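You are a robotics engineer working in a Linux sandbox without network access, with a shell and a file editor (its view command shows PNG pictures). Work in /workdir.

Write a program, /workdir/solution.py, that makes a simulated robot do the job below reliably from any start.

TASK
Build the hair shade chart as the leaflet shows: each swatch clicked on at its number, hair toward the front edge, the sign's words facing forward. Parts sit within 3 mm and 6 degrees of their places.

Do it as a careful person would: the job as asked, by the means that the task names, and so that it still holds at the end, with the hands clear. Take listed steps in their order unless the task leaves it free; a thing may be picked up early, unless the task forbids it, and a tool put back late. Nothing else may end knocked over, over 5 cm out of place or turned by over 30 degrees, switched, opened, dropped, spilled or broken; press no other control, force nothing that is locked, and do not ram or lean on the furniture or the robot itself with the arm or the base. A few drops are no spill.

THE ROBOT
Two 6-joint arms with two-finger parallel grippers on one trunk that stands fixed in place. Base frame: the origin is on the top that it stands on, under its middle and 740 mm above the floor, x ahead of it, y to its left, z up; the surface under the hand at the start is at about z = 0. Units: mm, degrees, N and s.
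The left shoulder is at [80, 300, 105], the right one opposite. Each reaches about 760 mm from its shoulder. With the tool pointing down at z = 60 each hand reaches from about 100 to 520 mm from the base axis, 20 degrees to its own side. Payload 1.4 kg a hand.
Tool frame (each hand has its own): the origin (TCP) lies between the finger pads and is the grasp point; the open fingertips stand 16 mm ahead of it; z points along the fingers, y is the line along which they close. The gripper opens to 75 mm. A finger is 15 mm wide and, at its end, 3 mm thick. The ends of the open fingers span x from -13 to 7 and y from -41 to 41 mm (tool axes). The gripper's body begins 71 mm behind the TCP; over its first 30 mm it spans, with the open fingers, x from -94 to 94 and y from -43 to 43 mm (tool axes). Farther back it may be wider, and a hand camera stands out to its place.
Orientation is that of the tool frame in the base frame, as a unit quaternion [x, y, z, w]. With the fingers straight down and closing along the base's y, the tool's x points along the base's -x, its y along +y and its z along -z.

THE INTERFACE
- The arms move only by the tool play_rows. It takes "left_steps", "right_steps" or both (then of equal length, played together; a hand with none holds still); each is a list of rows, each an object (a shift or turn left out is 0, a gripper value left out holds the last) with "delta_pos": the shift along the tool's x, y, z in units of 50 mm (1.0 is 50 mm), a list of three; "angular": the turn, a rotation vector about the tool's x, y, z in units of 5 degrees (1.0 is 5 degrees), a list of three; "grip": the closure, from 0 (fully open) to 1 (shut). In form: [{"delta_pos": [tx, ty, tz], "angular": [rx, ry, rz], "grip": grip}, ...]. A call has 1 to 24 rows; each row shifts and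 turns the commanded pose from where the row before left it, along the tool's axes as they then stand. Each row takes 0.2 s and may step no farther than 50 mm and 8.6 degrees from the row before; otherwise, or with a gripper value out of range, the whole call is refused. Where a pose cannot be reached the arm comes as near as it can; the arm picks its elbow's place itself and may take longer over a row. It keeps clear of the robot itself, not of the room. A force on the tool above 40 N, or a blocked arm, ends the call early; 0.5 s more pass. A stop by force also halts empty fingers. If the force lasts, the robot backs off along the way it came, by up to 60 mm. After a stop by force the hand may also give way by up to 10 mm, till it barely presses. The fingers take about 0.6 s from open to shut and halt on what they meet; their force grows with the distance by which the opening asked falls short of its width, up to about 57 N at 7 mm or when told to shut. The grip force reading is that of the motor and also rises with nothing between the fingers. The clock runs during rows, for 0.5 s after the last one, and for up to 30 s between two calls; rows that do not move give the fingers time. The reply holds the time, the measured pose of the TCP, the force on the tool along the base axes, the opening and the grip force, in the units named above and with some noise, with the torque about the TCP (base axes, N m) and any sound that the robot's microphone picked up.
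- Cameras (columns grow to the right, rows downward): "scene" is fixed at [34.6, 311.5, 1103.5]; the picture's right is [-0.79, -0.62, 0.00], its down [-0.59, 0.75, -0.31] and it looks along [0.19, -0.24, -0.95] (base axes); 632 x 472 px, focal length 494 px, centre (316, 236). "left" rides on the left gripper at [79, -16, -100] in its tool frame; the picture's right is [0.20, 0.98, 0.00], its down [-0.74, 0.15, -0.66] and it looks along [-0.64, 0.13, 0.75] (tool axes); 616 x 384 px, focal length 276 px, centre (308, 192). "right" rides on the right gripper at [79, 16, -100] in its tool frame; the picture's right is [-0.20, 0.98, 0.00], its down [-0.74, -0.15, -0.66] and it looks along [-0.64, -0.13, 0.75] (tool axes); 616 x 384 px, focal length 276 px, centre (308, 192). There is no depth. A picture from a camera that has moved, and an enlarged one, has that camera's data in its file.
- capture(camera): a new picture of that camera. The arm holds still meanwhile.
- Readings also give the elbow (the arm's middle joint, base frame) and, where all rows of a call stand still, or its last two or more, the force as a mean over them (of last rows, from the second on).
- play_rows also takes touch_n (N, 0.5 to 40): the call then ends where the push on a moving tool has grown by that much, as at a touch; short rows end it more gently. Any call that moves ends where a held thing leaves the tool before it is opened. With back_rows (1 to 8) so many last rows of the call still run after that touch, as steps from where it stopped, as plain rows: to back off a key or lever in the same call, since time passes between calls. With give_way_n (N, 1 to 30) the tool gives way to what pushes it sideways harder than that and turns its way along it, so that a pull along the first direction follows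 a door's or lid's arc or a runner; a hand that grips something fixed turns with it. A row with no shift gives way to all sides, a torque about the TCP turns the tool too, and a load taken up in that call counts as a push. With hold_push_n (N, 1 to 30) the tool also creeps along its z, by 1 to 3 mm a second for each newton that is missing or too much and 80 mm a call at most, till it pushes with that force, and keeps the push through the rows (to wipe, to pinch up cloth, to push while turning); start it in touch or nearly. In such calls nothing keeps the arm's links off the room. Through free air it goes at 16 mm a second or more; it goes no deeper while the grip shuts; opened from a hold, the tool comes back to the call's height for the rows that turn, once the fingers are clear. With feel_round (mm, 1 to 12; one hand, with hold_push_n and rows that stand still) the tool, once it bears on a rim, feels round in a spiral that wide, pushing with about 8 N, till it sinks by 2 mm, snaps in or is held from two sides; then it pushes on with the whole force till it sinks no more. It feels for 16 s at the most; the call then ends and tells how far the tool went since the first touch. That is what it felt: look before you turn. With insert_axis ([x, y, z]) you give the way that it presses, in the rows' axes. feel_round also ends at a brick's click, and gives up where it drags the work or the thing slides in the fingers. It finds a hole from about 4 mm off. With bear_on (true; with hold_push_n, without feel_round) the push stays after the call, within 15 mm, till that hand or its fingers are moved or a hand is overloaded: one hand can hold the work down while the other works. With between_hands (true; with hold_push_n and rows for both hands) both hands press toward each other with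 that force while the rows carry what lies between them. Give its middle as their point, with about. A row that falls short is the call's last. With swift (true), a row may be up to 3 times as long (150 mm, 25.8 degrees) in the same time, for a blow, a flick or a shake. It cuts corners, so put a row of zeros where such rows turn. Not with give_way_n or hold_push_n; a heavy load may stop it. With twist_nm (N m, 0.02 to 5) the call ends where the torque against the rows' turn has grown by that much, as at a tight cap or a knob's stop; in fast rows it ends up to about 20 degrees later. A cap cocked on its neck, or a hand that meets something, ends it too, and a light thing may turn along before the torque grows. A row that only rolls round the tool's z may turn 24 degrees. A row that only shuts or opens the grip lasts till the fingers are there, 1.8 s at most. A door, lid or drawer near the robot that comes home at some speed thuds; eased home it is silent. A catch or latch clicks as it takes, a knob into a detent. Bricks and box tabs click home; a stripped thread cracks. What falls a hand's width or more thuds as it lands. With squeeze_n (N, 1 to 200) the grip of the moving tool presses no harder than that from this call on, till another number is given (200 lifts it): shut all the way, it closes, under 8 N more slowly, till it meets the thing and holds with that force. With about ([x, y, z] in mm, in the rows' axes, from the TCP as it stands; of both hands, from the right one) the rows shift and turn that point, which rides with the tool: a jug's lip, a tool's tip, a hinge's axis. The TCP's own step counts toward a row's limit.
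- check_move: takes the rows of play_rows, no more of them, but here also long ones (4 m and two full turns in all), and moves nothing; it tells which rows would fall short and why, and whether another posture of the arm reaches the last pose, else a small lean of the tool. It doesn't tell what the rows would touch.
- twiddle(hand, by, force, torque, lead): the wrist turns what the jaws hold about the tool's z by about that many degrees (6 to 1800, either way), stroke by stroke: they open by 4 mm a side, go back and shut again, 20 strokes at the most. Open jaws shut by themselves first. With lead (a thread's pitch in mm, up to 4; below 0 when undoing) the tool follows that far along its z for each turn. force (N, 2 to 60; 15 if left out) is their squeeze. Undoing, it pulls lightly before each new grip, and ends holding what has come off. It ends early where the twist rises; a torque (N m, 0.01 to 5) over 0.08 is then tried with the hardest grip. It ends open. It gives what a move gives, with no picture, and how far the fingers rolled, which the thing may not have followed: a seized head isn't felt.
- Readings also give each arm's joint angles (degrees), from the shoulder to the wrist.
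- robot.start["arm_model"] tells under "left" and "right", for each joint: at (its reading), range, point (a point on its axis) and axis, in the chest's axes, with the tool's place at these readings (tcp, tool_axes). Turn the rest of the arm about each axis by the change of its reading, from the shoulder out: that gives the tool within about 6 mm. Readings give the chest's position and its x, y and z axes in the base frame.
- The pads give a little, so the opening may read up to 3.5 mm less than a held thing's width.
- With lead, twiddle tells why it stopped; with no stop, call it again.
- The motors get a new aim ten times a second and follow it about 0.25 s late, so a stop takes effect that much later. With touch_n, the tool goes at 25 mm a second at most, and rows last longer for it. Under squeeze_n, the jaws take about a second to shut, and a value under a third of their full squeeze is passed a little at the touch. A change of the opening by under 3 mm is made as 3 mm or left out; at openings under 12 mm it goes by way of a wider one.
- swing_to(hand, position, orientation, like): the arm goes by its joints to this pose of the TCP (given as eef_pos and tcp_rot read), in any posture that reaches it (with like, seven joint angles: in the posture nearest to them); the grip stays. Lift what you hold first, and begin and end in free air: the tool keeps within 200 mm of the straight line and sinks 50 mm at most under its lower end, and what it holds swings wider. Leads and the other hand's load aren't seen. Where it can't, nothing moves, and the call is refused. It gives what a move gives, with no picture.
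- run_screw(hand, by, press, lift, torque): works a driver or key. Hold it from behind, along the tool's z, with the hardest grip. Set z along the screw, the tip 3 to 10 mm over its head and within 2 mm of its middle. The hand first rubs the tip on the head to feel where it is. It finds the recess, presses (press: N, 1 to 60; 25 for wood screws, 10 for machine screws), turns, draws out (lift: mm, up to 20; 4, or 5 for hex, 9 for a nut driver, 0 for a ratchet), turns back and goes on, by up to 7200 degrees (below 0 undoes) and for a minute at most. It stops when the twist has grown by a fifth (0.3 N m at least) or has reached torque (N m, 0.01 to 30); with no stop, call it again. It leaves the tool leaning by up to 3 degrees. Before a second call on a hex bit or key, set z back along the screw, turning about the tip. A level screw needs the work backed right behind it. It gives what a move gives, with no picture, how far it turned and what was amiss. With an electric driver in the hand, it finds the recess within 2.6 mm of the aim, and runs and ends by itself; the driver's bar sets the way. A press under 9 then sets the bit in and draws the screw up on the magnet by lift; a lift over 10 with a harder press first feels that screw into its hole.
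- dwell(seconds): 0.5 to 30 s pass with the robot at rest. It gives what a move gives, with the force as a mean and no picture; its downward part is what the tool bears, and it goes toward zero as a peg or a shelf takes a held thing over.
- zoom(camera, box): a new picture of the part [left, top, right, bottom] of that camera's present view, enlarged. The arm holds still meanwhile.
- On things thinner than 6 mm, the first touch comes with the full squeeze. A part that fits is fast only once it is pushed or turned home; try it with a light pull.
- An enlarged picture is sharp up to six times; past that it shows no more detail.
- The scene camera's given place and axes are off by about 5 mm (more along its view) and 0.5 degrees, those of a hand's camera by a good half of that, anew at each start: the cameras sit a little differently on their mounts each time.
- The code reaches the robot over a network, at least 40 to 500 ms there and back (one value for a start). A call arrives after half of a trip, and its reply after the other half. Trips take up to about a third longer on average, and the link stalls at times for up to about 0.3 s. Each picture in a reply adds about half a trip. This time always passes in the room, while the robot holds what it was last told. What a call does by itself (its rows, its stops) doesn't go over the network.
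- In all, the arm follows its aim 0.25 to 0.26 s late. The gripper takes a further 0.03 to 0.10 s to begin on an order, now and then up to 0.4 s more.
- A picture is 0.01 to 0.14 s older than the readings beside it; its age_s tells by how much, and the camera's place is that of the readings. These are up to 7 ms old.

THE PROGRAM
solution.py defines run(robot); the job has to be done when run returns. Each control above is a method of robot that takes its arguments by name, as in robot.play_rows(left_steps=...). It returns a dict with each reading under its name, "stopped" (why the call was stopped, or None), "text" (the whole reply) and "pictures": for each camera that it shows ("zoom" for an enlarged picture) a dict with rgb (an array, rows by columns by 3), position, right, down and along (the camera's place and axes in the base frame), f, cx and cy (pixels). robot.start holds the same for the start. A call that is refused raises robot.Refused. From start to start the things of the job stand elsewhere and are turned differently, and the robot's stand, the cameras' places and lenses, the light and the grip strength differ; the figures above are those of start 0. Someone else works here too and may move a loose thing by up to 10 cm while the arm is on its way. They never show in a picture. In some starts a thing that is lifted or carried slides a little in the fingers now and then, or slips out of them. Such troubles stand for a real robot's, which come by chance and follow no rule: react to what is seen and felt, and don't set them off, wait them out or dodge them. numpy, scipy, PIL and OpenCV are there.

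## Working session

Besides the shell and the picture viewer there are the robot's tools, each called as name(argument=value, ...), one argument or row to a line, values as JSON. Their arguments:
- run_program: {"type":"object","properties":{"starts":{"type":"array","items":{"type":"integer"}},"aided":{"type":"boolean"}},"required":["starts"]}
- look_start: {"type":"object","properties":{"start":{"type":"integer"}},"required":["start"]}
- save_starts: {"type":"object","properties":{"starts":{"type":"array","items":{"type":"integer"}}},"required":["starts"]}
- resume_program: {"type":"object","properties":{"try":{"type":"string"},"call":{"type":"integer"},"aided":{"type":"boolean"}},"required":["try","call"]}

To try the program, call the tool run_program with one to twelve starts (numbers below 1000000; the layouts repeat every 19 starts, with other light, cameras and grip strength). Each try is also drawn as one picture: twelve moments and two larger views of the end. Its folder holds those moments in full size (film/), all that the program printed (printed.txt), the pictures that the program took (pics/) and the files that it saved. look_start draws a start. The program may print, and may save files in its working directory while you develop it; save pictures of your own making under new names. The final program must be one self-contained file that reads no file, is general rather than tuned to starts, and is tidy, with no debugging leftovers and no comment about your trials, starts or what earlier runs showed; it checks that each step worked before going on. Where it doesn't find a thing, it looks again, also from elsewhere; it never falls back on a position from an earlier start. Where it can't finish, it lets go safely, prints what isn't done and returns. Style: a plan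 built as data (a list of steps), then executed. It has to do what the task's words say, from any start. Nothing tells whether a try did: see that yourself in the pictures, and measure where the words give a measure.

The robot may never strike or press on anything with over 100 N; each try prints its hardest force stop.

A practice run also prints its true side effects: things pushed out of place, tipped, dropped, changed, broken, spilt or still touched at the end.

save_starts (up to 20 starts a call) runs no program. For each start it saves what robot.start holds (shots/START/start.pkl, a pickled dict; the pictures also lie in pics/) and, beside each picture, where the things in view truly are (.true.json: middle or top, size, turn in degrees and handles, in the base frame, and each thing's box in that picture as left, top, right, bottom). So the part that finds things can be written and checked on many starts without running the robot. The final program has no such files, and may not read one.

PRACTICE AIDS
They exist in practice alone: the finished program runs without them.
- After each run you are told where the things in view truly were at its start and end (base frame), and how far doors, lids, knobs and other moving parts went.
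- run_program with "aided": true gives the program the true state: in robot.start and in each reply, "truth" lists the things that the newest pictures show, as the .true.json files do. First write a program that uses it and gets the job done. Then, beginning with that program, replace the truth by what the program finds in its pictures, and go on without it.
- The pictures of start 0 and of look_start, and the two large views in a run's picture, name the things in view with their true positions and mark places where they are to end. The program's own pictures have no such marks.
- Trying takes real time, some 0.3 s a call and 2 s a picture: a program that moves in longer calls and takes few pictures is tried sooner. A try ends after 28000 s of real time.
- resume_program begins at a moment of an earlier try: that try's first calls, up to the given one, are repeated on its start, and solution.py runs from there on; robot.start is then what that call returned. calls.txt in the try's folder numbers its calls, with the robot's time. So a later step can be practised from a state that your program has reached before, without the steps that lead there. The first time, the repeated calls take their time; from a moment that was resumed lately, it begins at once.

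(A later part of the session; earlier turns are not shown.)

```bash
cd /workdir; cat src/f_arm.py src/g_plan.py
```

```text
# ---------------------------------------------------------------- the arms

PINCH = np.array([-1, 0, 11])
# A finger's sections from its tip on: z, x from, x to, thickness.
FINGER = np.array([(16, -3, 5, 3), (13, -9, 7.4, 3), (6, -14, 7.4, 3.4), (-4.5, -21, 7, 4), (-11, -26, 7.5, 6.3), (-18, -30, 8, 8.5),
                   (-25, -35, 8.5, 11), (-32, -40, 9, 13), (-42, -47, 10, 16), (-53, -54, 13, 21), (-65, -62, 16, 26)])
BODY = np.vstack([grid(np.linspace(-94, 94, 10), np.linspace(-45, 45, 6), [-71]), grid([-94, -50, 0], [-58, 58], [-71, -100]),
                  grid([60, 85, 108], [-40, -20, 0, 20, 40], [-78, -120]), grid([-85, -5], [-40, 0, 40], [-170, -260])])
REST, PARKED = np.array([-35, 0, 95, 65, 90, 0.0]), np.array([-135, 35, 45, 80, 90, 0.0])
STIFFNESS = np.radians([80, 80, 80, 10, 10, 10]) * 1000
SLACK, LAG = np.array([0.3, 0.35, 0.35, 0.5, 0.5, 0.5]), np.array([0.12, 0.33, 0.33, 0.28, 0.25, 0.2])


def finger_points(width):
    return np.vstack([grid(np.linspace(x0, x1, 4), [s * width / 2, s * (width / 2 + thick)], [z])
                      for s in (-1, 1) for z, x0, x1, thick in FINGER])


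def finger_shape(width):
    outline = ([(10.3, 17.1, -45), (7, 4, -4.5), (7.4, 3, 12)], [(5.1, 0, 16), (-2.9, 0, 16)], [(-8.9, 0, 13), (-40, 0, -32)])
    return Shape([], soft=[(0, 1, 0, 1, -301, -300)], step=1.5,
                 lines=[([(x, s * (width / 2 + y), z) for x, y, z in line], (1, 0, 0)) for s in (-1, 1) for line in outline])


class Chain:
    """Kinematics of an arm with six joints: turn, three bends, a sideways bend and roll."""

    def __init__(self, model, chest):
        q, self.limits, P = (np.delete(np.array(model[key], float), 2, 0) for key in ("at", "range", "point"))
        P += chest
        self.side, self.foot = np.sign(model["axis"][0][2]), np.r_[P[0, :2], 0]
        r, _, z = ((P - self.foot) @ Rz(self.side * q[0])).T
        plane = z + 1j * r
        self.shoulder, self.upper, self.fore = plane[1], abs(plane[2] - plane[1]), abs(plane[3] - plane[2])
        self.kink = np.degrees(np.angle(plane[3] - plane[2])) - q[1] - q[2]
        self.wrist = ((plane[4] - plane[3]) / np.exp(1j * np.radians(q[1:4].sum()))).real
        self.tip = np.zeros(3)
        self.tip = app(inv(self.fk(q)), np.add(model["tcp"], chest))

    def joints(self, q):
        """Shoulder, elbow and the two wrist points."""
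        slope = np.radians(np.cumsum(q[..., 1:4], -1) + (0, self.kink, 0))
        links = np.exp(1j * slope) * (self.upper, self.fore, self.wrist)
        plane = self.shoulder + np.cumsum(np.concatenate([0 * links[..., :1], links], -1), -1)
        turn = np.radians(self.side * q[..., :1])
        return self.foot + np.stack([plane.imag * np.cos(turn), plane.imag * np.sin(turn), plane.real], -1)

    def fk(self, q):
        arm = np.stack([self.side * q[..., 0], q[..., 1:4].sum(-1), self.side * (q[..., 4] - 90)], -1)
        roll = Rotation.from_rotvec(self.side * q[..., 5:] * UP, degrees=True)
        T = np.tile(np.eye(4), q.shape[:-1] + (1, 1))
        T[..., :3, :3] = (Rotation.from_euler("ZYX", arm, degrees=True) * roll).as_matrix()
        T[..., :3, 3] = self.joints(q)[..., 3, :] + T[..., :3, :3] @ self.tip
        return T

    def ik(self, T):
        """Joint angles for poses. Out of reach, the elbow comes out straight."""
        R = T[..., :3, :3]
        x, y, z = np.moveaxis(T[..., :3, 3] - R @ self.tip - self.foot, -1, 0)
        turn = np.arctan2(y, x)
        c, s = np.cos(turn)[..., None], np.sin(turn)[..., None]
        out, across = c * R[..., 0, :] + s * R[..., 1, :], c * R[..., 1, :] - s * R[..., 0, :]
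        pitch = np.arctan2(out[..., 2], R[..., 2, 2]) % (2 * np.pi)
        span = z + 1j * np.hypot(x, y) - self.wrist * np.exp(1j * pitch) - self.shoulder
        bend = np.arccos(np.clip((abs(span) ** 2 - self.upper ** 2 - self.fore ** 2) / (2 * self.upper * self.fore), -1, 1))
        lift, elbow = np.angle(span / (self.upper + self.fore * np.exp(1j * bend))), bend - np.radians(self.kink)
        return np.degrees(np.stack([self.side * turn, lift, elbow, pitch - lift - elbow,
                                    np.pi / 2 - self.side * np.arcsin(np.clip(across[..., 2], -1, 1)),
                                    self.side * np.arctan2(across[..., 0], across[..., 1])], -1))

    def room(self, q):
        """Degrees left to the nearest joint limit; a nearly straight elbow counts as one."""
        return np.minimum(np.minimum(q - self.limits[:, 0], self.limits[:, 1] - q).min(-1), (q[..., 2] + self.kink - 10) / 3)

    def jacobian(self, q):
        """The tool's twist, in its own axes, for a degree of each joint."""
        return np.array([to_twist(T) for T in inv(self.fk(q)) @ self.fk(q + 0.01 * np.eye(6))]).T / 0.01


class Correction:
    """Where the tool truly is for given joint readings, learnt from pictures by a Kalman filter.

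    The state holds the stand's offset, each joint's offset and sag, and a smooth remainder at the tool.
    """

    WAVES = 40

    def __init__(self, chain):
        rng = np.random.default_rng(0)
        self.chain, self.phases = chain, rng.uniform(0, 2 * np.pi, self.WAVES)
        self.waves = rng.normal(size=(self.WAVES, 6)) / (25, 30, 50, 40, 40, 70)
        sigma = np.r_[10, 10, 2, 0.3, 0.3, 0.6, np.tile([1.8, 0.4, 0.4, 0.4, 0.4], 6), 1, 1, 1, 0.3, 0.3, 0.3,
                      np.tile([1.5, 1.5, 1, 0.3, 0.3, 0.3], self.WAVES) * np.sqrt(2 / self.WAVES)]
        self.x, self.P = np.zeros(len(sigma)), np.diag(sigma ** 2)

    def terms(self, q):
        loads = np.r_[1, np.sin(np.radians(np.r_[np.cumsum(q[1:4]), q[4] - 90]))]
        return loads, np.r_[1, np.cos(self.waves @ q + self.phases)]

    def errors(self, q):
        loads, waves = self.terms(q)
        return from_twist(self.x[:6]), self.x[6:36].reshape(6, 5) @ loads, from_twist(waves @ self.x[36:].reshape(-1, 6))

    def tool(self, q):
        stand, offsets, rest = self.errors(q)
        return stand @ self.chain.fk(q + offsets) @ rest

    def readings(self, T, near):
        """The joint readings that go with true poses, taking the errors as they are near some readings."""
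        stand, offsets, rest = self.errors(near)
        return self.chain.ik(inv(stand) @ T @ inv(rest)) - offsets

    def slopes(self, q):
        T, (loads, waves) = self.tool(q), self.terms(q)
        stand = np.array([to_twist(inv(T) @ from_twist(d) @ T) for d in 0.01 * np.eye(6)]).T / 0.01
        return np.c_[stand, np.kron(self.chain.jacobian(q + self.errors(q)[1]), loads), np.kron(waves, np.eye(6))]

    def doubt(self, q):
        H = self.slopes(q)
        return H @ self.P @ H.T

    def learn(self, q, T, cov):
        before, noise = self.x, 4 * cov + np.diag([0.4, 0.4, 0.4, 0.12, 0.12, 0.12]) ** 2
        for _ in range(2):
            H = self.slopes(q)
            gain = self.P @ H.T @ inv(H @ self.P @ H.T + noise)
            self.x = before + gain @ (to_twist(inv(self.tool(q)) @ T) + H @ (self.x - before))
        self.P = self.P - gain @ H @ self.P


class Setback(Exception):
    """A move did not do what it should."""


class Link:
    """The robot, with its latest readings, how often it was stopped and whether a click was last heard to hold."""

    def __init__(self, robot):
        self.robot, self.state, self.stops, self.clicked = robot, robot.start, 0, False

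    def call(self, name, **arguments):
        try:
            reply = getattr(self.robot, name)(**arguments)
        except self.robot.Refused as refusal:
            raise Setback(f"{name} was refused: {refusal}") from refusal
        called(name, arguments, reply)  #D
        if "left_eef_pos" in reply:
            self.state = reply
        self.stops += bool(reply.get("stopped"))
        snapped, popped = (str(reply.get("heard")).rfind(sound) for sound in ("snap", "pop"))
        if snapped != popped:
            self.clicked = snapped > popped
        return reply

    def picture(self, camera, box=None):
        if box is None:
            return self.call("capture", camera=camera)["pictures"][camera]
        return self.call("zoom", camera=camera, box=[float(b) for b in box])["pictures"]["zoom"]


class Arm:
    """One arm. Joint angles are always as read; poses of the tool are always true ones."""

    def __init__(self, link, hand):
        self.link, self.hand = link, hand
        self.chain = Chain(link.state["arm_model"][hand], link.state["chest position"])
        self.correction, self.fix = Correction(self.chain), np.eye(4)
        self.aim, self.droop, self.anchored = self.q, np.zeros(6), None
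        self.held = self.hold = self.first_hold = self.taken_at = None
        view = View(link.state["pictures"][hand])
        view.T = inv(self.read_pose) @ view.T
        fingers = fit([view], [(finger_shape(self.width), np.eye(4))], shift(*view.T[:3, 3]), (2.5, 2.5, 2.5, 0.15, 0.15, 0.15))
        self.mount = inv(fingers.move) @ view.T if fingers.score > 0.5 else view.T

    def reading(self, name):
        return np.array(self.link.state[f"{self.hand}_{name}"], float)

    @property
    def read_pose(self):
        return pose(Rotation.from_quat(self.reading("tcp_rot")).as_matrix(), self.reading("eef_pos"))

    @property
    def q(self):
        return self.chain.ik(self.read_pose)

    @property
    def width(self):
        return float(self.reading("gripper_width"))

    @property
    def tool(self):
        return self.correction.tool(self.q) @ self.fix

    def angles(self, T):
        q = self.q
        for _ in range(3):
            q = self.correction.readings(T @ inv(self.fix), q)
        return q

    def push(self, force, at):
        """How far the joints' aims must lead for a force at a point."""
        T = self.tool
        wrench = np.r_[force @ T[:3, :3], np.degrees(1) ** -1 * np.cross(at - T[:3, 3], force) @ T[:3, :3]]
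        return np.degrees(self.chain.jacobian(self.q).T @ wrench) / STIFFNESS

    def anchor(self):
        """Rows are steps from the commanded pose, which a stop shifts. This sets it to a known one again."""
        if self.anchored != self.link.stops:
            q = self.q
            self.link.call("swing_to", hand=self.hand, position=list(self.reading("eef_pos")),
                           orientation=list(self.reading("tcp_rot")), like=list(self.reading("joint angles")))
            self.aim, self.droop, self.anchored = q, np.zeros(6), self.link.stops

    def play(self, path, width=None):
        """Plays one row for each set of joint angles."""
        limits = self.chain.limits + (0.5, -0.5)
        limits[2, 0] = 5 - self.chain.kink
        aims = [self.aim]
        for q in np.clip(np.array(path) + self.droop, *limits.T):
            distance, angle = gap(self.chain.fk(aims[-1]), self.chain.fk(q))
            aims += list(np.linspace(aims[-1], q, int(max(distance / 48, angle / 8.3)) + 2)[1:])
        poses = self.chain.fk(np.array(aims))
        rows = [{"delta_pos": list(x[:3] / 50), "angular": list(x[3:] / 5)} for x in map(to_twist, inv(poses[:-1]) @ poses[1:])]
        if width is not None:
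            rows[0]["grip"] = float(np.clip(1 - width / 75, 0, 1))
        for first in range(0, len(rows), 24):
            stopped = self.link.call("play_rows", **{self.hand + "_steps": rows[first:first + 24]})["stopped"]
            if stopped:
                self.aim = self.q
                raise Setback(stopped)
        self.aim = aims[-1]

    def paced(self, corners, speed):
        """Rows through some sets of joint angles, at a share of the top speed, with a soft start and end."""
        corners = [self.aim - self.droop] + list(corners)
        fine = np.vstack([np.linspace(a, b, 20) for a, b in zip(corners, corners[1:])])
        poses = self.chain.fk(fine)
        steps = inv(poses[:-1]) @ poses[1:]
        turns = np.degrees(Rotation.from_matrix(steps[:, :3, :3]).magnitude())
        effort = np.r_[0, np.cumsum(np.maximum(norm(steps[:, :3, 3]) / 47, turns / 8.1) + 1e-6)] / speed
        count = np.arange(int(effort[-1] + 2.7))
        marks = np.cumsum(np.minimum(1, 0.37 * (1 + np.minimum(count, count[::-1]))))
        return np.array([np.interp(marks / marks[-1] * effort[-1], effort, joint) for joint in fine.T]).T

    def shaken(self, q):
        """Rows that sway round some joint angles less and less, which leaves no joint stuck by friction."""
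        return q + np.outer([1, -0.8, 0.62, -0.48, 0.36, -0.26, 0.17, -0.09, 0], 1.7 * SLACK * (1, 1, -1, 1, 1, 1))

    def straight(self, poses, speed):
        """Rows along straight lines through some poses, each joint's aim leading by what its friction takes."""
        poses = [self.correction.tool(self.aim - self.droop) @ self.fix, *poses]
        path = self.paced([self.angles(between(A, B, s)) for A, B in zip(poses, poses[1:]) for s in (1 / 3, 2 / 3, 1)], speed)
        trends = itertools.accumulate(np.diff([self.q, *path], axis=0), lambda trend, step: np.clip(trend + step / 0.4, -1, 1),
                                      initial=np.zeros(6))
        return path + LAG * np.array(list(trends))[1:]

    def glide(self, T, speed=0.25, width=None):
        self.play(self.straight([T], speed), width)

    def settle(self, *poses, width=None):
        """Brings the tool to a pose nearby, by way of others, as closely as its friction allows."""
        q = self.angles(poses[-1])
        if self.chain.room(q) < 0:
            raise Setback("it is out of reach")
        path = self.straight(poses, 0.22)[:-1] if gap(self.tool, poses[-1])[0] > 5 else []
        self.play([*path, *self.shaken(q)], width)
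        note("   settle", to_twist(inv(poses[-1]) @ self.tool), q - self.q, self.droop)  #D
        distance, miss = gap(self.tool, poses[-1])[0], q - self.q
        if distance > 9:
            self.anchored = None
            raise Setback("the hand is held up")
        if distance < 4.5:
            self.droop = np.clip(self.droop + 0.8 * miss - 0.45 * np.clip(miss, -0.25, 0.25), -0.9, 0.9)

    def grip(self, width):
        self.play([self.aim - self.droop] * 2, width)

    def view(self):
        """A picture of the hand's camera with the gripper masked."""
        view, T = View(self.link.picture(self.hand)), self.tool
        view.T = T @ self.mount
        for finger in np.split(finger_points(self.width), 2):
            view.cover(app(T, finger[finger[:, 2] > -5]), 3)
            view.cover(app(T, finger[finger[:, 2] < -4]), 4)
        view.cover(app(T, grid([-94, 5], [-60, 60], [-66, -80])), 5)
        return view


# ---------------------------------------------------------------- what is where, and how to move it

ROBOT = Shape([], soft=[block(0, 0, 116, 116, 0, 70), block(0, 0, 80, 80, 0, 1000)]
              + [block(60, y, *size) for y in (-300, 300) for size in ((96, 50, 0, 150), (76, 76, 0, 150), (50, 96, 0, 150), (80, 210, 0, 20))])
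HOLDER = Shape([], soft=[block(0, y, 30, 16, 0, 14) for y in (-70, 70)])
HOVER = 30


class World:
    def __init__(self, parts):
        self.base, self.leaflet, self.trays = Base("base"), Leaflet("leaflet"), [Tray("left tray"), Tray("right tray")]
        self.parts, self.things = parts, [self.base, *self.trays, self.leaflet, *parts]
        self.fixtures = [(ROBOT, np.eye(4))]

    def shapes(self, things=None, without=None):
        return [(t.shape, t.T) for t in (self.things if things is None else things) if t.T is not None and t is not without]

    def loose(self):
        return [part for part in self.parts if not part.seated]

    def missing(self):
        return [part for part in self.parts if part.T is None]

    def chart(self):
        return [self.base] + [part for part in self.parts if part.seated]

    def floor(self):
        return Relief(self.shapes(self.trays + self.chart()))

    def relief(self, without=None):
        return Relief(self.shapes(without=without) + self.fixtures)

    def seat(self, thing):
        return self.base.T @ thing.seat

    def in_place(self, thing):
        return thing.T is not None and (np.abs(to_twist(inv(self.seat(thing)) @ thing.T)) < (5.5, 5.5, 4, 7, 7, 7)).all()

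    def way_in(self, thing):
        """The poses that a part passes on its way to its seat, from where it first hovers."""
        poses = self.base.T @ np.concatenate([entry.poses for entry in thing.entries])
        return [shift(-1 - thing.entries[0].in_front, 0, 10) @ poses[0], *poses]


class Grips:
    """Ways to hold a thing: the tool's poses in its frame, the widths between the fingers and what each costs."""

    def __init__(self, poses, widths, costs):
        self.poses, self.widths, self.costs = np.array(poses), np.array(widths), np.array(costs)

    @classmethod
    def of(cls, thing):
        rows = []
        for (point, axis, width), sign, angle in itertools.product(thing.pinches, (1, -1), np.arange(0, 360, thing.grip_step)):
            y = sign * np.eye(3)[axis]
            z = rotv(y * np.radians(angle)) @ np.eye(3)[axis - 1]
            R = np.c_[np.cross(y, z), y, z]
            rows.append((pose(R, point - R @ PINCH), width, norm(np.subtract(point, thing.pinches[0][0])) / 150))
        return cls(*zip(*rows))

    def rate(self, arm, T, others, relief):
        """What it costs an arm to hold the thing at a pose, and to reach some others, in each way; infinite where it can't."""
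        cost = np.full(len(self.poses), np.inf)
        tools = T @ self.poses
        ok = np.flatnonzero((tools[:, 2, 2] < -0.3) & (np.abs(tools[:, 2, 1]) < 0.6))
        near = np.clip(arm.chain.ik(pose(Ry(-15) @ DOWN, T[:3, 3])), *arm.chain.limits.T)
        q = arm.correction.readings(np.array([T, *others])[:, None] @ self.poses[ok], near)
        room = arm.chain.room(q).min(0)
        ok, q, room = ok[room > 2], q[0, room > 2], room[room > 2]
        if not len(ok):
            return cost
        tools = tools[ok]
        fingers = finger_points(2) + np.multiply.outer(self.widths[ok] / 2, np.sign(finger_points(2)) * (0, 1, 0))
        fingers[:, 1::2, 1] += 3.5 * np.sign(fingers[:, 1::2, 1])
        fingers, body = app(tools, fingers), app(tools, BODY)
        tight, close, wide = (relief.clearance(fingers, margin) for margin in (1, 4, 10))
        brushing = sum(relief.clearance(fingers[:, finger_points(2)[:, 2] < -15], margin) < 3 for margin in (4, 10))
        above = relief.clearance(body, 10)
        lever = norm((arm.chain.joints(q)[:, 2] - app(tools, PINCH[None])[:, 0])[:, :2])
        value = (self.costs[ok] + 0.08 * np.maximum(0, 8 - room) + (lever / 190) ** 2 + 0.02 * np.maximum(0, q[:, 0] - 70)
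                 + 0.25 * (close < 0) + 0.1 * (wide < 0) + 1.5 * brushing + 0.02 * np.maximum(0, 20 - above))
        cost[ok] = np.where((tight > 0) & (above > 7), value, np.inf)
        return cost


class Move:
    """Taking a thing with one arm and grip, and setting it down at a pose."""

    def __init__(self, cost, arm, grip, width, target, final):
        self.cost, self.arm, self.grip, self.width, self.target, self.final = cost, arm, grip, width, target, final


def headroom(thing, T, tool):
    """How far a tool at a thing must rise for its fingers to pass over it."""
    return max(HOVER, app(T, thing.shape.corners)[:, 2].max() - app(tool, PINCH)[2] + 16)


def resting_places(thing, rests, relief):
    """Free, level poses at which a thing can be set down to be taken anew, with their costs."""
    spots = grid(np.arange(110, 520, 12), np.arange(-520, 620, 12))
    level = relief.under(spots)
    anchors = np.r_[grid([130, 330], [-440, -170, 330, 480]), [(140, -40), (140, 70), (230, -140), (330, -300), thing.T[:2, 3]]]
    places = []
    for stance, yaw in itertools.product(rests, range(0, 360, 20)):
        T = pose(Rz(yaw) @ stance)
        T[:3, 3] = -np.r_[app(T, thing.middle)[:2], app(T, thing.shape.corners)[:, 2].min()]
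        size = thing.shape.hi - thing.shape.lo
        foot = app(T, grid(*(np.linspace(lo, lo + s, int(s / 16) + 2) for lo, s in zip(thing.shape.lo, size))))
        foot = spots[:, None] + foot[foot[:, 2] < 0.1, :2]
        free = ((relief.under(foot) == level[:, None]) & (relief.under(foot, 10) == level[:, None])).all(1) & (level < 8)
        roomy = (relief.under(foot, 18) == level[:, None]).all(1)
        if free.any():
            for k in np.unique((norm(spots - anchors[:, None]) + 1e6 * ~free + 40 * ~roomy).argmin(1)):
                places.append((shift(*spots[k], level[k]) @ T, 0.1 * ~roomy[k] + norm(spots[k] - thing.T[:2, 3]) / 3000))
    return places


def next_move(world, arms, thing):
    """The first move of the cheapest way to a thing's seat, by way of resting places if need be."""
    relief, grips, seat = world.relief(thing), Grips.of(thing), world.seat(thing)

    def rate(T, others=None):
        return np.concatenate([grips.rate(arm, T, others or [shift(z=HOVER) @ T], relief) for arm in arms])

    def move(costs, targets):
        row, column = np.unravel_index(costs.argmin(), costs.shape)
        hand, k = divmod(column, len(grips.poses))
        return Move(costs.min(), arms[hand], grips.poses[k], grips.widths[k], targets[row], row == 0)

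    taking, seating = rate(thing.T), rate(seat, world.way_in(thing))
    for blunder in thing.blunders:
        alike = (grips.poses[:, :3, :3] * blunder.grip[:3, :3]).sum((1, 2)) > 2.95
        taking += np.concatenate([(arm is blunder.arm) * (0.2 + 0.5 * alike) for arm in arms])
    best = move((taking + seating)[None], [seat])
    for rests in thing.rests[:1], thing.rests:
        if not best.cost > taking.min() + thing.rest_fee + (0.2 if len(rests) == 1 else 1.8):
            break
        places = resting_places(thing, rests, relief)
        fees = np.array([thing.rest_fee + fee for _, fee in places]).reshape(-1, 1)
        there = np.array([rate(T) for T, _ in places]).reshape(len(places), len(seating))
        from_grip = seating
        for _ in range(4):
            from_place = fees + (there + from_grip).min(1, keepdims=True)
            from_grip = np.minimum(from_grip, (there + from_place).min(0, initial=np.inf))
        best = move(taking + np.vstack([seating, there + from_place]), [seat] + [T for T, _ in places])
    return best if np.isfinite(best.cost) else None


def route(arm, goal, relief, width):
    """Joint angles to pass through, so that the hand and its load stay above everything on the way."""
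    points = np.vstack([finger_points(arm.width), finger_points(width), BODY])
    if arm.held:
        points = np.vstack([points] + [app(arm.hold, coat(box, 0, 14)[:, :3]) for box in arm.held.shape.boxes])
    ends, options = np.array([arm.aim - arm.droop, goal]), []
    stand, offsets, rest = arm.correction.errors(goal)
    for tuck, rise in [*itertools.product([0], (0, 2.5, 5, 8, 12, 17)), *itertools.product((0.4, 1), (5, 15, 25))]:
        corners = ends + tuck * (REST - ends) * (0, 1, 1, 1, 1, 0) - rise * np.eye(6)[1]
        free = relief.clearance(app(stand @ arm.chain.fk(np.linspace(*corners, 40) + offsets) @ rest, points), 10)
        options.append((min((free - 13 * np.minimum(1, 0.3 + 3 * np.sin(np.linspace(0, np.pi, 40)))).min(), 0) - 0.3 * len(options), corners))
    return [*max(options, key=lambda option: option[0])[1], goal]
```

```bash
cd /workdir; cat src/h_eyes.py
```

```text
# ---------------------------------------------------------------- looking


def around(point, radius):
    return np.clip(point[:2] + radius * np.array([[-1], [1]]), *TABLE)


class Eyes:
    """Keeps the world up to date from the scene camera and the hands' cameras."""

    ZOOM = 3

    def __init__(self, link, arms, world):
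        self.link, self.arms, self.world = link, arms, world
        self.levelling, self.scene = None, None

    def scene_view(self):
        """An enlarged picture of the table from the scene camera, with the arms masked."""
        whole = self.link.picture("scene")
        view = View(whole)
        tile = view.size / self.ZOOM
        uv = view.project(grid(*np.linspace(*TABLE, 20).T, [0, 80]))
        uv = np.clip(uv, 1, view.size - 1)
        cells = np.unique((uv - uv.min(0)) // (tile - 3), axis=0)
        starts = np.minimum(uv.min(0) + cells * (tile - 3), view.size - tile)
        view = View(stitch(whole, [self.link.picture("scene", np.r_[start, start + tile]) for start in starts], self.ZOOM))
        if self.levelling is not None:
            view.T = self.levelling @ view.T
        for arm in self.arms:
            joints = np.vstack([arm.chain.foot, arm.chain.joints(arm.q)])
            for a, b in zip(joints, joints[1:]):
                view.cover(np.vstack([end + grid(*[[-35, 35]] * 3) for end in (a, b)]))
            view.cover(app(arm.tool, np.vstack([BODY, finger_points(arm.width)])))
        return view.around(grid(*TABLE.T, [0, 80]))

    def find(self, view, thing, area, floor, doubt=0.0):
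        """Looks for a thing in a view and notes its pose if the evidence is enough."""
        seen = search(view, thing, area, floor, self.world.shapes(self.world.parts, thing))
        note("  find", thing.name, seen.T[:3, 3], round(yaw_of(seen.T)), round(tilt_of(seen.T)), np.array([seen.paint, seen.edges, seen.marks]))  #D
        if seen.score > thing.proof + doubt:
            thing.clues = []
            thing.seen_at(seen.T, seen.view)
        return seen.score > thing.proof + doubt

    def confirm(self, view, thing, T):
        """Whether the scene camera shows a thing at about a pose. A loose thing's pose follows if it has crept."""
        seen = Sighting(view, thing, T, (2, 2, 0, 0, 0, 1.5), self.world.shapes(self.world.parts, thing))
        note("  confirm", thing.name, seen.fit.twist, np.array([seen.paint, seen.edges, seen.marks]))  #D
        there = seen.score > thing.proof - 0.15
        if there and not thing.seated:
            thing.T = seen.T if max(gap(seen.T, T)) > 2 else T
        return there

    def check_chart(self, view):
        """Follows the base if it has moved, and takes back the seats of parts that aren't seen in them."""
        world, base = self.world, self.world.base
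        found = fit([view], world.shapes(world.chart()), base.T, (3, 3, 0, 0, 0, 1))
        note("  chart", found.twist, round(found.score, 2), found.count)  #D
        if found.score > 0.4:
            base.T = found.move @ base.T
        elif not self.find(view, base, around(base.T[:3, 3], 130), Relief([]), -0.25):
            return
        for part in world.chart()[1:]:
            part.T = world.seat(part)
        for part in world.chart()[1:]:
            part.seated = self.confirm(view, part, part.T)

    def survey(self):
        """Finds everything from the scene camera."""
        world, view, table = self.world, self.scene_view(), Relief([])
        if self.levelling is None:
            if not self.find(view, world.base, TABLE, table):
                raise Setback("the base is not to be seen")
            self.levelling = inv(fit([view], world.shapes([world.base]), world.base.T, (5, 5, 9, 0, 0, 0.5)).move)
            view.T = self.levelling @ view.T
        else:
            self.check_chart(view)
        self.scene = view.around(grid(*TABLE.T, [0, 80]))
        for thing, place in zip([*world.trays, world.leaflet], ((0, 330, 0), (0, -330, 0), (280, 0, 0))):
            if thing.T is None or not self.confirm(view, thing, thing.T):
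                self.find(view, thing, around(app(world.base.T, place), 240), table)
        missing = [part for part in world.parts if not part.seated and (part.T is None or not self.confirm(view, part, part.T))]
        floor = world.floor()
        for thing in sorted([world.leaflet, *world.parts], key=missing.count):
            if self.find(view, thing, TABLE, floor) if thing in missing else thing.T is not None and not isinstance(thing, Strip):
                view.cover(app(thing.T, thing.shape.corners), 0)
        snap("survey", self.scene, world.shapes())  #D

    def roughly_align(self, view, tool, doubt):
        """The tool's pose at which its camera's picture agrees best with the scene camera's."""
        rng = np.random.default_rng(0)
        uv = rng.uniform(20, view.size - 20, (1500, 2))
        P = view.onto(uv[view.shows(uv)], 10)
        P[:, 2] = self.world.relief().under(P)
        P = P[(P[:, 2] < 30) & ((P[:, :2] > TABLE[0]) & (P[:, :2] < TABLE[1])).all(1) & self.scene.shows(self.scene.project(P))]
        root = np.linalg.cholesky(doubt)

        def misses(x, known, seen):
            uv = view.project(app(tool @ inv(from_twist(root @ x)) @ inv(tool), P))
            seen = view.colours(uv, seen)
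            return np.r_[((seen - seen.mean(0)) / seen.std() - (known - known.mean(0)) / known.std()).ravel(), x]

        def slopes(x, *pair):
            return np.array([misses(x + d, *pair) - misses(x - d, *pair) for d in 0.03 * np.eye(6)]).T / 0.06

        seeds = [np.zeros(6), *rng.normal(size=(300, 6))]
        for blur in (8, 4, 2):
            known, seen = (cv2.GaussianBlur(v.soft, (0, 0), blur * v.f / np.median(norm(P - v.T[:3, 3]))) for v in (self.scene, view))
            pair = self.scene.colours(self.scene.project(P), known), seen
            seeds = sorted(seeds, key=lambda x: np.abs(misses(x, *pair)).sum())[:blur // 2]
            seeds = [least_squares(misses, x, slopes, args=pair, loss="cauchy", f_scale=0.4, max_nfev=15).x for x in seeds]
        note("  rough", root @ seeds[0])  #D
        return tool @ from_twist(root @ seeds[0])

    def look(self, arm, at_chart=False):
        """Takes a picture with a hand's camera, and learns from known things in it where the hand truly is."""
        arm.fix = np.eye(4)
        view, tool, doubt = arm.view(), arm.tool, arm.correction.doubt(arm.q)
        sigma = np.sqrt(np.diag(doubt)) + (0.8, 0.8, 0.8, 0.2, 0.2, 0.2)
        if norm(sigma[:3]) > 9 or norm(sigma[3:]) > 2.5:
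            tool = self.roughly_align(view, tool, doubt)
            view.T, sigma = tool @ arm.mount, np.minimum(sigma, (3, 3, 3, 0.8, 0.8, 0.8))
        behind = copy.copy(view)
        behind.covered = view.covered.copy()
        for box in arm.held.shape.boxes if arm.held else ():
            behind.cover(app(tool @ arm.hold, grid(*box)), 3)
        landmarks = self.world.chart() if at_chart else self.world.things
        others = self.world.shapes([part for part in self.world.parts if part not in landmarks], arm.held)
        for widen in (1, 2.5):
            found = fit([behind], self.world.shapes(landmarks, arm.held), tool, widen * sigma, others, int(600 * widen ** 2), 3)
            note("  look", arm.hand, at_chart, found.twist, "sigma", widen * sigma, round(found.score, 2), found.count)  #D
            view.placed = found.score > 0.3 + 1 / np.sqrt(found.count + 1)
            if view.placed:
                tool = inv(found.move) @ tool
                arm.correction.learn(arm.q, tool, found.cov)
                arm.fix = inv(arm.correction.tool(arm.q)) @ tool
                break
        view.T = arm.tool @ arm.mount
        return view

    def examine(self, view, thing):
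        """Refines a loose thing's pose from a hand's view, or finds it nearby, or else marks it as lost."""
        world, floor = self.world, self.world.floor()
        record("lying", self, view, thing)  #D
        outline = app(thing.T, thing.shape.corners)
        sink, lean = (0.8, 1) if np.ptp(np.r_[floor.under(outline), floor.under(outline, 4)]) < 1 else (2.5, 3)
        seen = Sighting(view, thing, thing.T, (2.5, 2.5, sink, lean, lean, 2.5), world.shapes(world.chart() + world.loose(), thing),
                        tries=1000)
        note("  lying", thing.name, seen.fit.twist, np.array([seen.paint, seen.edges, seen.marks]))  #D
        snap("lying", view, world.shapes(without=thing), [(thing.shape, seen.T)])  #D
        if seen.score - 0.5 * seen.paint < 0.78:
            if not self.find(view, thing, around(thing.T[:3, 3], 130), floor, 0.1):
                thing.T = None
            return
        kin = [part for part in world.loose() if type(part) is type(thing)]
        likest = max(kin, key=lambda part: sum(seen.looks_like(part)) + 0.15 * (part is thing))
        if likest is not thing:
            note("  IT IS", likest.name)  #D
            thing.T = likest.T if likest.T is not None and gap(likest.T, seen.T)[0] > 15 else None
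        likest.seen_at(seen.T, seen.view)

    def in_hand(self, view, arm):
        """Refines how the held thing sits between the fingers, where it may have slid."""
        thing, tool = arm.held, arm.tool
        record("held", self, view, thing, arm)  #D
        T, axes = tool @ arm.first_hold, tool @ shift(*PINCH)
        seen = Sighting(view, thing, T, (1.5, 0.5, 1, 0.4, 1, 0.4), axes=axes)
        note("  in hand", thing.name, seen.fit.twist, np.array([seen.paint, seen.edges, seen.marks]))  #D
        if seen.edges < 0.62:
            slid = Sighting(view, thing, T, (5, 0.5, 5, 0.5, 12, 0.5), axes=axes, tries=1500)
            note("  slid?", thing.name, slid.fit.twist, np.array([slid.paint, slid.edges, slid.marks]))  #D
            if slid.score > seen.score + 0.15:
                seen, arm.first_hold = slid, inv(tool) @ slid.T
        snap("held", view, self.world.shapes(without=thing), [(thing.shape, seen.T)])  #D
        if seen.edges < 0.35:
            raise Setback("it is not seen between the fingers")
        arm.hold = inv(tool) @ seen.T
```

```bash
cd /workdir; cat src/i_job.py; cat dev/wrap.py dev/x1.py
```

```text
# ---------------------------------------------------------------- the job

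LOOKOUTS = np.array([(5, 0, 100, 68, 90, 0), (45, 5, 100, 62, 90, 30), (50, 25, 75, 70, 100, -50)], float)
PRESS_FORCES, MOST_MOVES, MOST_SETBACKS = (24, 33), 14, 4


class Builder:
    def __init__(self, robot, parts):
        self.link, self.world = Link(robot), World(parts)
        self.arms = [Arm(self.link, hand) for hand in ("left", "right")]
        self.eyes = Eyes(self.link, self.arms, self.world)
        self.stale = self.upset = False

    # Moving about

    def sweep(self, arm, goal, width=None):
        """Moves an arm to some joint angles, over whatever is in the way."""
        arm.anchor()
        arm.fix = np.eye(4)
        corners = route(arm, goal, self.world.relief(arm.held), width or arm.width)
        arm.play([*arm.paced(corners, 0.7 if arm.held else 1), goal], width)

    def clear_away(self, but=None):
        for arm in self.arms:
            if arm is not but and arm.q[0] > REST[0] + 5:
                self.sweep(arm, REST)

    def travel(self, arm, T, width=None):
        self.clear_away(but=arm)
        arm.fix = np.eye(4)
        self.sweep(arm, arm.angles(T), width)

    # Looking

    def survey(self):
        """Swings both arms out of the scene camera's sight and finds everything."""
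        aside = np.r_[-90, REST[1:]]
        for arm in self.arms:
            self.sweep(arm, aside)
            arm.play(arm.paced([PARKED], 1))
        try:
            self.eyes.survey()
        finally:
            for arm in self.arms:
                arm.play(arm.paced([aside, REST], 1))
                arm.anchored = None
        self.stale = False

    def look_around(self, wanted):
        """Looks from the scene camera, and then from the hands for as long as more is wanted."""
        self.survey()
        for arm, q in itertools.product(reversed(self.arms), LOOKOUTS):
            if wanted():
                self.clear_away(but=arm)
                self.sweep(arm, q, 75)
                view = self.eyes.look(arm)
                for thing in self.world.missing():
                    self.eyes.find(view, thing, around(view.onto(view.c, 0), 250), self.world.floor(), 0.1)
                snap("cal", view, self.world.shapes())  #D

    def get_ready(self):
        """Finds everything. Looking from all lookouts also teaches where the hands truly are."""
        self.look_around(lambda: True)
        sign = self.world.parts[-1]
        if sign.T is not None:
            self.world.fixtures.append((HOLDER, shift(z=-sign.T[2, 3]) @ sign.T))

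    def sight(self, arm):
        """Where the held part is over the chart, by a fresh picture."""
        view = self.eyes.look(arm, at_chart=True)
        if not view.placed:
            self.stale = True
            raise Setback("the chart is not where it was")
        self.eyes.in_hand(view, arm)

    # Handling a part

    def approach(self, thing, move):
        """Hovers over a thing and tells whether it lies as the move expects."""
        expected, tool = thing.T, thing.T @ move.grip
        self.travel(move.arm, shift(z=headroom(thing, thing.T, tool)) @ tool, max(move.width + 13, 45))
        self.eyes.examine(self.eyes.look(move.arm), thing)
        return thing.T is not None and max(gap(expected, thing.T)) < 8

    def pick(self, thing, move):
        arm, T = move.arm, thing.T @ move.grip
        T[2, 3] += max(0, 2.5 - self.world.relief(thing).clearance(app(T, finger_points(move.width + 2)), 0))
        arm.settle(shift(z=headroom(thing, thing.T, T) - 10) @ T, T, width=move.width + 13)
        if gap(arm.tool, T)[0] > 2:
            arm.settle(T)
        arm.grip(0)
        note("  width", arm.width)  #D
        if not max(move.width - 5.5, 1.5) < arm.width < move.width + 2:
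            raise Setback("the fingers missed it")
        hold, pinch, axis = inv(arm.tool) @ thing.T, app(move.grip, PINCH), np.abs(move.grip[:3, 1]).argmax()
        squared = rotv(np.cross(hold[:3, axis] * np.sign(hold[1, axis]), (0, 1, 0))) @ hold[:3, :3]
        arm.hold = arm.first_hold = pose(squared, app(hold, pinch) * (1, 0, 1) - squared @ pinch)
        arm.held, arm.taken_at = thing, thing.T
        thing.clicked = self.link.clicked = False
        arm.glide(shift(z=HOVER) @ arm.tool)

    def let_go(self, arm):
        """Opens the fingers with the arm relaxed, and lifts them clear."""
        thing, rise = arm.held, HOVER
        if thing:
            thing.T, arm.held = arm.tool @ arm.hold, None
            rise = headroom(thing, thing.T, arm.tool)
        arm.play([arm.q] * 3, min(arm.width + 13, 75))
        arm.glide(shift(z=rise) @ arm.tool)

    def put_down(self, thing, move):
        arm = move.arm
        self.travel(arm, shift(z=20) @ move.target @ inv(arm.hold))
        self.eyes.in_hand(self.eyes.look(arm), arm)
        arm.play(arm.straight([shift(z=z) @ move.target @ inv(arm.hold) for z in (12, -2)], 0.2))
        self.let_go(arm)
        thing.T = pose(move.target[:3, :3], np.r_[thing.T[:2, 3], move.target[2, 3]])

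    def enter(self, arm, entry):
        """Leads the held part through one stage of its way in, again and again till it has gone in."""
        def probes(T):
            return app(arm.tool @ arm.hold, entry.probes) - app(T, entry.probes)

        for nudge in entry.nudges:
            way = self.world.base.T @ shift(*nudge) @ entry.poses
            lifted, aim = shift(z=max(0, -probes(way[0])[:, 2].min())) @ arm.tool, way[0] @ inv(arm.hold)
            arm.settle(lifted, shift(-entry.in_front) @ aim, aim)
            self.sight(arm)
            for _ in range(4):
                note("  aim", nudge, probes(way[0]))  #D
                if probes(way[0])[:, 2].min() > 4:
                    arm.glide(shift(-entry.in_front, 0, 3) @ arm.tool)
                    arm.glide(shift(-entry.in_front) @ way[0] @ inv(arm.hold))
                elif (np.abs(probes(way[0])[:, :2]) < entry.within).all():
                    break
                arm.settle(way[0] @ inv(arm.hold))
            way = way @ inv(arm.hold)
            arm.play([*arm.straight(way[1:], 0.1), *arm.shaken(arm.angles(way[-1]))[2:]])
            note("  DOWN", probes(self.world.seat(arm.held)), arm.reading("wrist_force"))  #D
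            if probes(self.world.seat(arm.held))[:, 2].max() < entry.under:
                return
        raise Setback("it does not go in")

    def insert(self, thing, move):
        arm = move.arm
        self.travel(arm, self.world.way_in(thing)[0] @ inv(arm.hold))
        self.sight(arm)
        for entry in thing.entries:
            self.enter(arm, entry)
        self.let_go(arm)
        thing.T = move.target
        self.eyes.examine(self.eyes.look(arm, at_chart=True), thing)
        note("  RESULT", thing.name, thing.T is not None and to_twist(inv(move.target) @ thing.T))  #D

    def press_home(self, thing, move):
        """Presses on a swatch's clip with the shut fingertips till it is heard to click."""
        arm, R = move.arm, (self.world.seat(thing) @ move.grip)[:3, :3]
        tip, top = np.array([1 - np.clip(30 * R[2, 0], -3, 3), 0, 16]), app(self.world.seat(thing), (0, 0, thing.shape.hi[2]))
        above, touching, clear = (pose(R, top + (0, 0, z) - R @ tip) for z in (5, -2.5, 18))
        for force in PRESS_FORCES:
            arm.settle(above, width=0)
            pressing = arm.angles(touching) + np.outer([0.15, 0.4, 0.7, 0.92, 1, 1, 0.7, 0.35, 0.1], arm.push(np.array([0, 0, -force]), top))
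            arm.play([*arm.straight([touching], 0.1), *pressing, *map(arm.angles, (touching, above, clear))])
            note("  pressed", force, self.link.clicked)  #D
            if self.link.clicked:
                return

    def take_back(self, arm):
        """Returns what a hand still holds to where it was taken. Tried for a second time, it leaves that undone."""
        thing, origin, arm.taken_at = arm.held, arm.taken_at, None
        arm.grip(0)
        if arm.width < 1.5:
            thing.T = arm.held = None
        elif origin is not None:
            arm.glide(shift(z=max(0, 95 - app(arm.tool @ arm.hold, thing.shape.corners)[:, 2].min())) @ arm.tool)
            self.travel(arm, shift(z=HOVER) @ origin @ inv(arm.hold))
            arm.glide(origin @ inv(arm.hold), 0.15)

    def recover(self):
        """After a setback, brings both hands into free air and empty."""
        for arm in self.arms if self.upset else ():
            if arm.held:
                self.take_back(arm)
            if arm.held or self.world.relief().clearance(app(arm.tool, finger_points(arm.width)), 10) < 5:
                self.let_go(arm)
        self.upset = False

    def choose_move(self, thing):
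        checkpoint(self, thing.name)  #D
        if thing.T is None or self.stale:
            self.look_around(lambda: thing.T is None)
        move = None if thing.T is None else next_move(self.world, self.arms, thing)
        if move is None:
            self.stale = True
            raise Setback("it is not to be seen" if thing.T is None else "no hand can take it")
        note(" move", move.arm.hand, round(move.cost, 2), move.final, move.target[:3, 3], round(yaw_of(move.target)), round(tilt_of(move.target)), "grip", move.grip[:3, 2], app(move.grip, PINCH))  #D
        return move

    def advance(self, thing, move):
        """Takes a part one move nearer to being fitted."""
        if not self.approach(thing, move):
            return
        self.link.clicked = thing.clicked
        if not self.world.in_place(thing) or thing.stuck:
            self.pick(thing, move)
            (self.insert if move.final else self.put_down)(thing, move)
        if self.world.in_place(thing):
            if thing.clicks and not self.link.clicked:
                self.press_home(thing, move)
            thing.T, thing.clicked = self.world.seat(thing), self.link.clicked
            thing.stuck = thing.clicks and not thing.clicked
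            thing.seated = not thing.stuck

    def fit(self, thing):
        """Makes move after move, and starts afresh after setbacks, till a part is in its seat."""
        setbacks = 0
        for _ in range(MOST_MOVES):
            if thing.seated or setbacks == MOST_SETBACKS:
                return
            move = None
            try:
                self.recover()
                move = self.choose_move(thing)
                self.advance(thing, move)
            except Setback as trouble:
                print(f"{thing.name}: {trouble}")
                note("SETBACK", trouble)  #D
                setbacks, self.upset = setbacks + 1, True
                thing.blunders += [move] if move else []

    def carry_out(self, step):
        """Fits a step's parts, looks the whole chart over, and sees again to whatever is not found in its seat."""
        if all(part.seated for part in step.needs) and not all(part.seated for part in step.parts):
            for part in step.parts:
                self.fit(part)
            fitted = self.world.chart()[1:]
            self.recover()
            self.survey()
            for part in fitted:
                self.fit(part)

    def finish(self):
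        """Leaves both hands empty and clear."""
        for action in (self.recover, self.recover, self.clear_away):
            attempt(action)


def attempt(action, *arguments):
    try:
        action(*arguments)
        return True
    except Setback as trouble:
        print(trouble)
        note("SETBACK", trouble)  #D
        return False


Step = collections.namedtuple("Step", "parts needs")


def make_plan():
    """The leaflet's steps in their order: the parts to fit, and those that must be in place for it."""
    strips, posts = {row: Strip(row) for row in CHART}, [Post("left post", 1), Post("right post", -1)]
    return [Step(list(strips.values()), needs=[]),
            *(Step([Swatch(row, column) for column in range(len(COLUMNS))], needs=[strips[row]]) for row in CHART),
            Step(posts, needs=[]),
            Step([Sign("sign")], needs=posts)]


def run(robot):
    plan = make_plan()
    builder = Builder(robot, [part for step in plan for part in step.parts])
    builder.plan = plan  #D
    if any(attempt(builder.get_ready) for _ in range(2)):
        for step in plan * 2:
            attempt(builder.carry_out, step)
    builder.finish()
    undone = [part.name for part in builder.world.loose()]
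    print("Not done: " + ", ".join(undone) if undone else "The shade chart is built.")
    checkpoint(builder, "end")  #D


# ---- development harness
import os, pickle, time, traceback, glob, io
np.set_printoptions(precision=2, suppress=True, linewidth=200)
_S = dict(n=0, t=0, t0=time.time(), out=None)
def note(*a):
    if _S['out'] is None: _S['out'] = open('out.txt', 'w')
    _S['out'].write('%d %.0f ' % (_S['n'], _S['t']) + ' '.join(' '.join(str(x).split()) if isinstance(x, np.ndarray) else str(x) for x in a) + '\n'); _S['out'].flush()
def called(name, arguments, reply):
    _S['n'] += 1; _S['t'] = reply.get('t', _S['t'])
    extra = {k: v for k, v in reply.items() if not k.startswith(('left', 'right', 'chest', 'stopped in', 'stops so')) and k not in ('t', 'text', 'pictures') and v}
    if extra and (name not in ('capture', 'zoom') or 'heard' in extra): note('   !!', extra)
    with open('log.pkl', 'ab') as f: pickle.dump((_S['n'], name, arguments, {k: v for k, v in reply.items() if k != 'pictures'}), f)
def snap(tag, v, parts, more=()):
    im = v.rgb.copy()
    for ps, bl, col in ((parts, more, (0, 255, 0)), (more, (), (255, 0, 255))):
        if ps:
            uv = v.project(v.outline(ps, bl)[0])
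            for u in uv[v.shows(uv)]: cv2.circle(im, tuple(int(x) for x in np.rint(u * 16)), 8, col, -1, cv2.LINE_AA, 4)
    cv2.imwrite('s%04d_%s.jpg' % (_S['n'], tag), im[:, :, ::-1])
def record(kind, eyes, view, thing, arm=None):
    with open('sights.pkl', 'ab') as f: pickle.dump(dict(kind=kind, n=_S['n'], VT=view.T, covered=cv2.imencode('.png', view.covered)[1], name=thing.name, world={t.name: (t.T, t.seated) for t in eyes.world.things}, tool=arm and arm.tool, first=arm and arm.first_hold), f)
class _P(pickle.Pickler):
    def persistent_id(s, o):
        if o is _S.get('robot', _S): return 'robot'
        if isinstance(o, type) and globals().get(o.__name__) is o and o.__name__ != 'Rotation': return o.__name__
class _U(pickle.Unpickler):
    def persistent_load(s, k): return _S.get('robot') if k == 'robot' else globals()[k]
def checkpoint(b, tag):
    note('== CHECKPOINT', tag, 'real %.0f cpu %.0f' % (time.time() - _S['t0'], time.process_time()))
    sc = b.eyes.scene
    if sc is not None and not os.path.exists('scene.pkl'):
        c = copy.copy(sc); c.soft = None; c._edge_maps = None; c._likeness = {}; c.rgb = cv2.imencode('.jpg', sc.rgb, [1, 97])[1]; _P(open('scene.pkl', 'wb')).dump(c)
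    b.eyes.scene = None
    for t in b.world.things:
        if t.seated or not isinstance(t, Post): t.clues = []
        for v, _ in t.clues: v._edge_maps = None; v._likeness = {}
    with open('c%04d.pkl' % _S['n'], 'wb') as f: _P(f).dump(b)
    b.eyes.scene = sc
def restore(d, n):
    b = _U(open('%s/c%04d.pkl' % (d, n), 'rb')).load()
    c = b.eyes.scene = _U(open(d + '/scene.pkl', 'rb')).load(); c.rgb = cv2.imdecode(c.rgb, 1); c.soft = cv2.GaussianBlur(c.rgb.astype(np.float32), (0, 0), 0.7)
    return b
cv2.setNumThreads(1)
_run = run
def run(robot):
    _S['robot']=robot
    try: _run(robot)
    except Exception: note(traceback.format_exc()); raise
```

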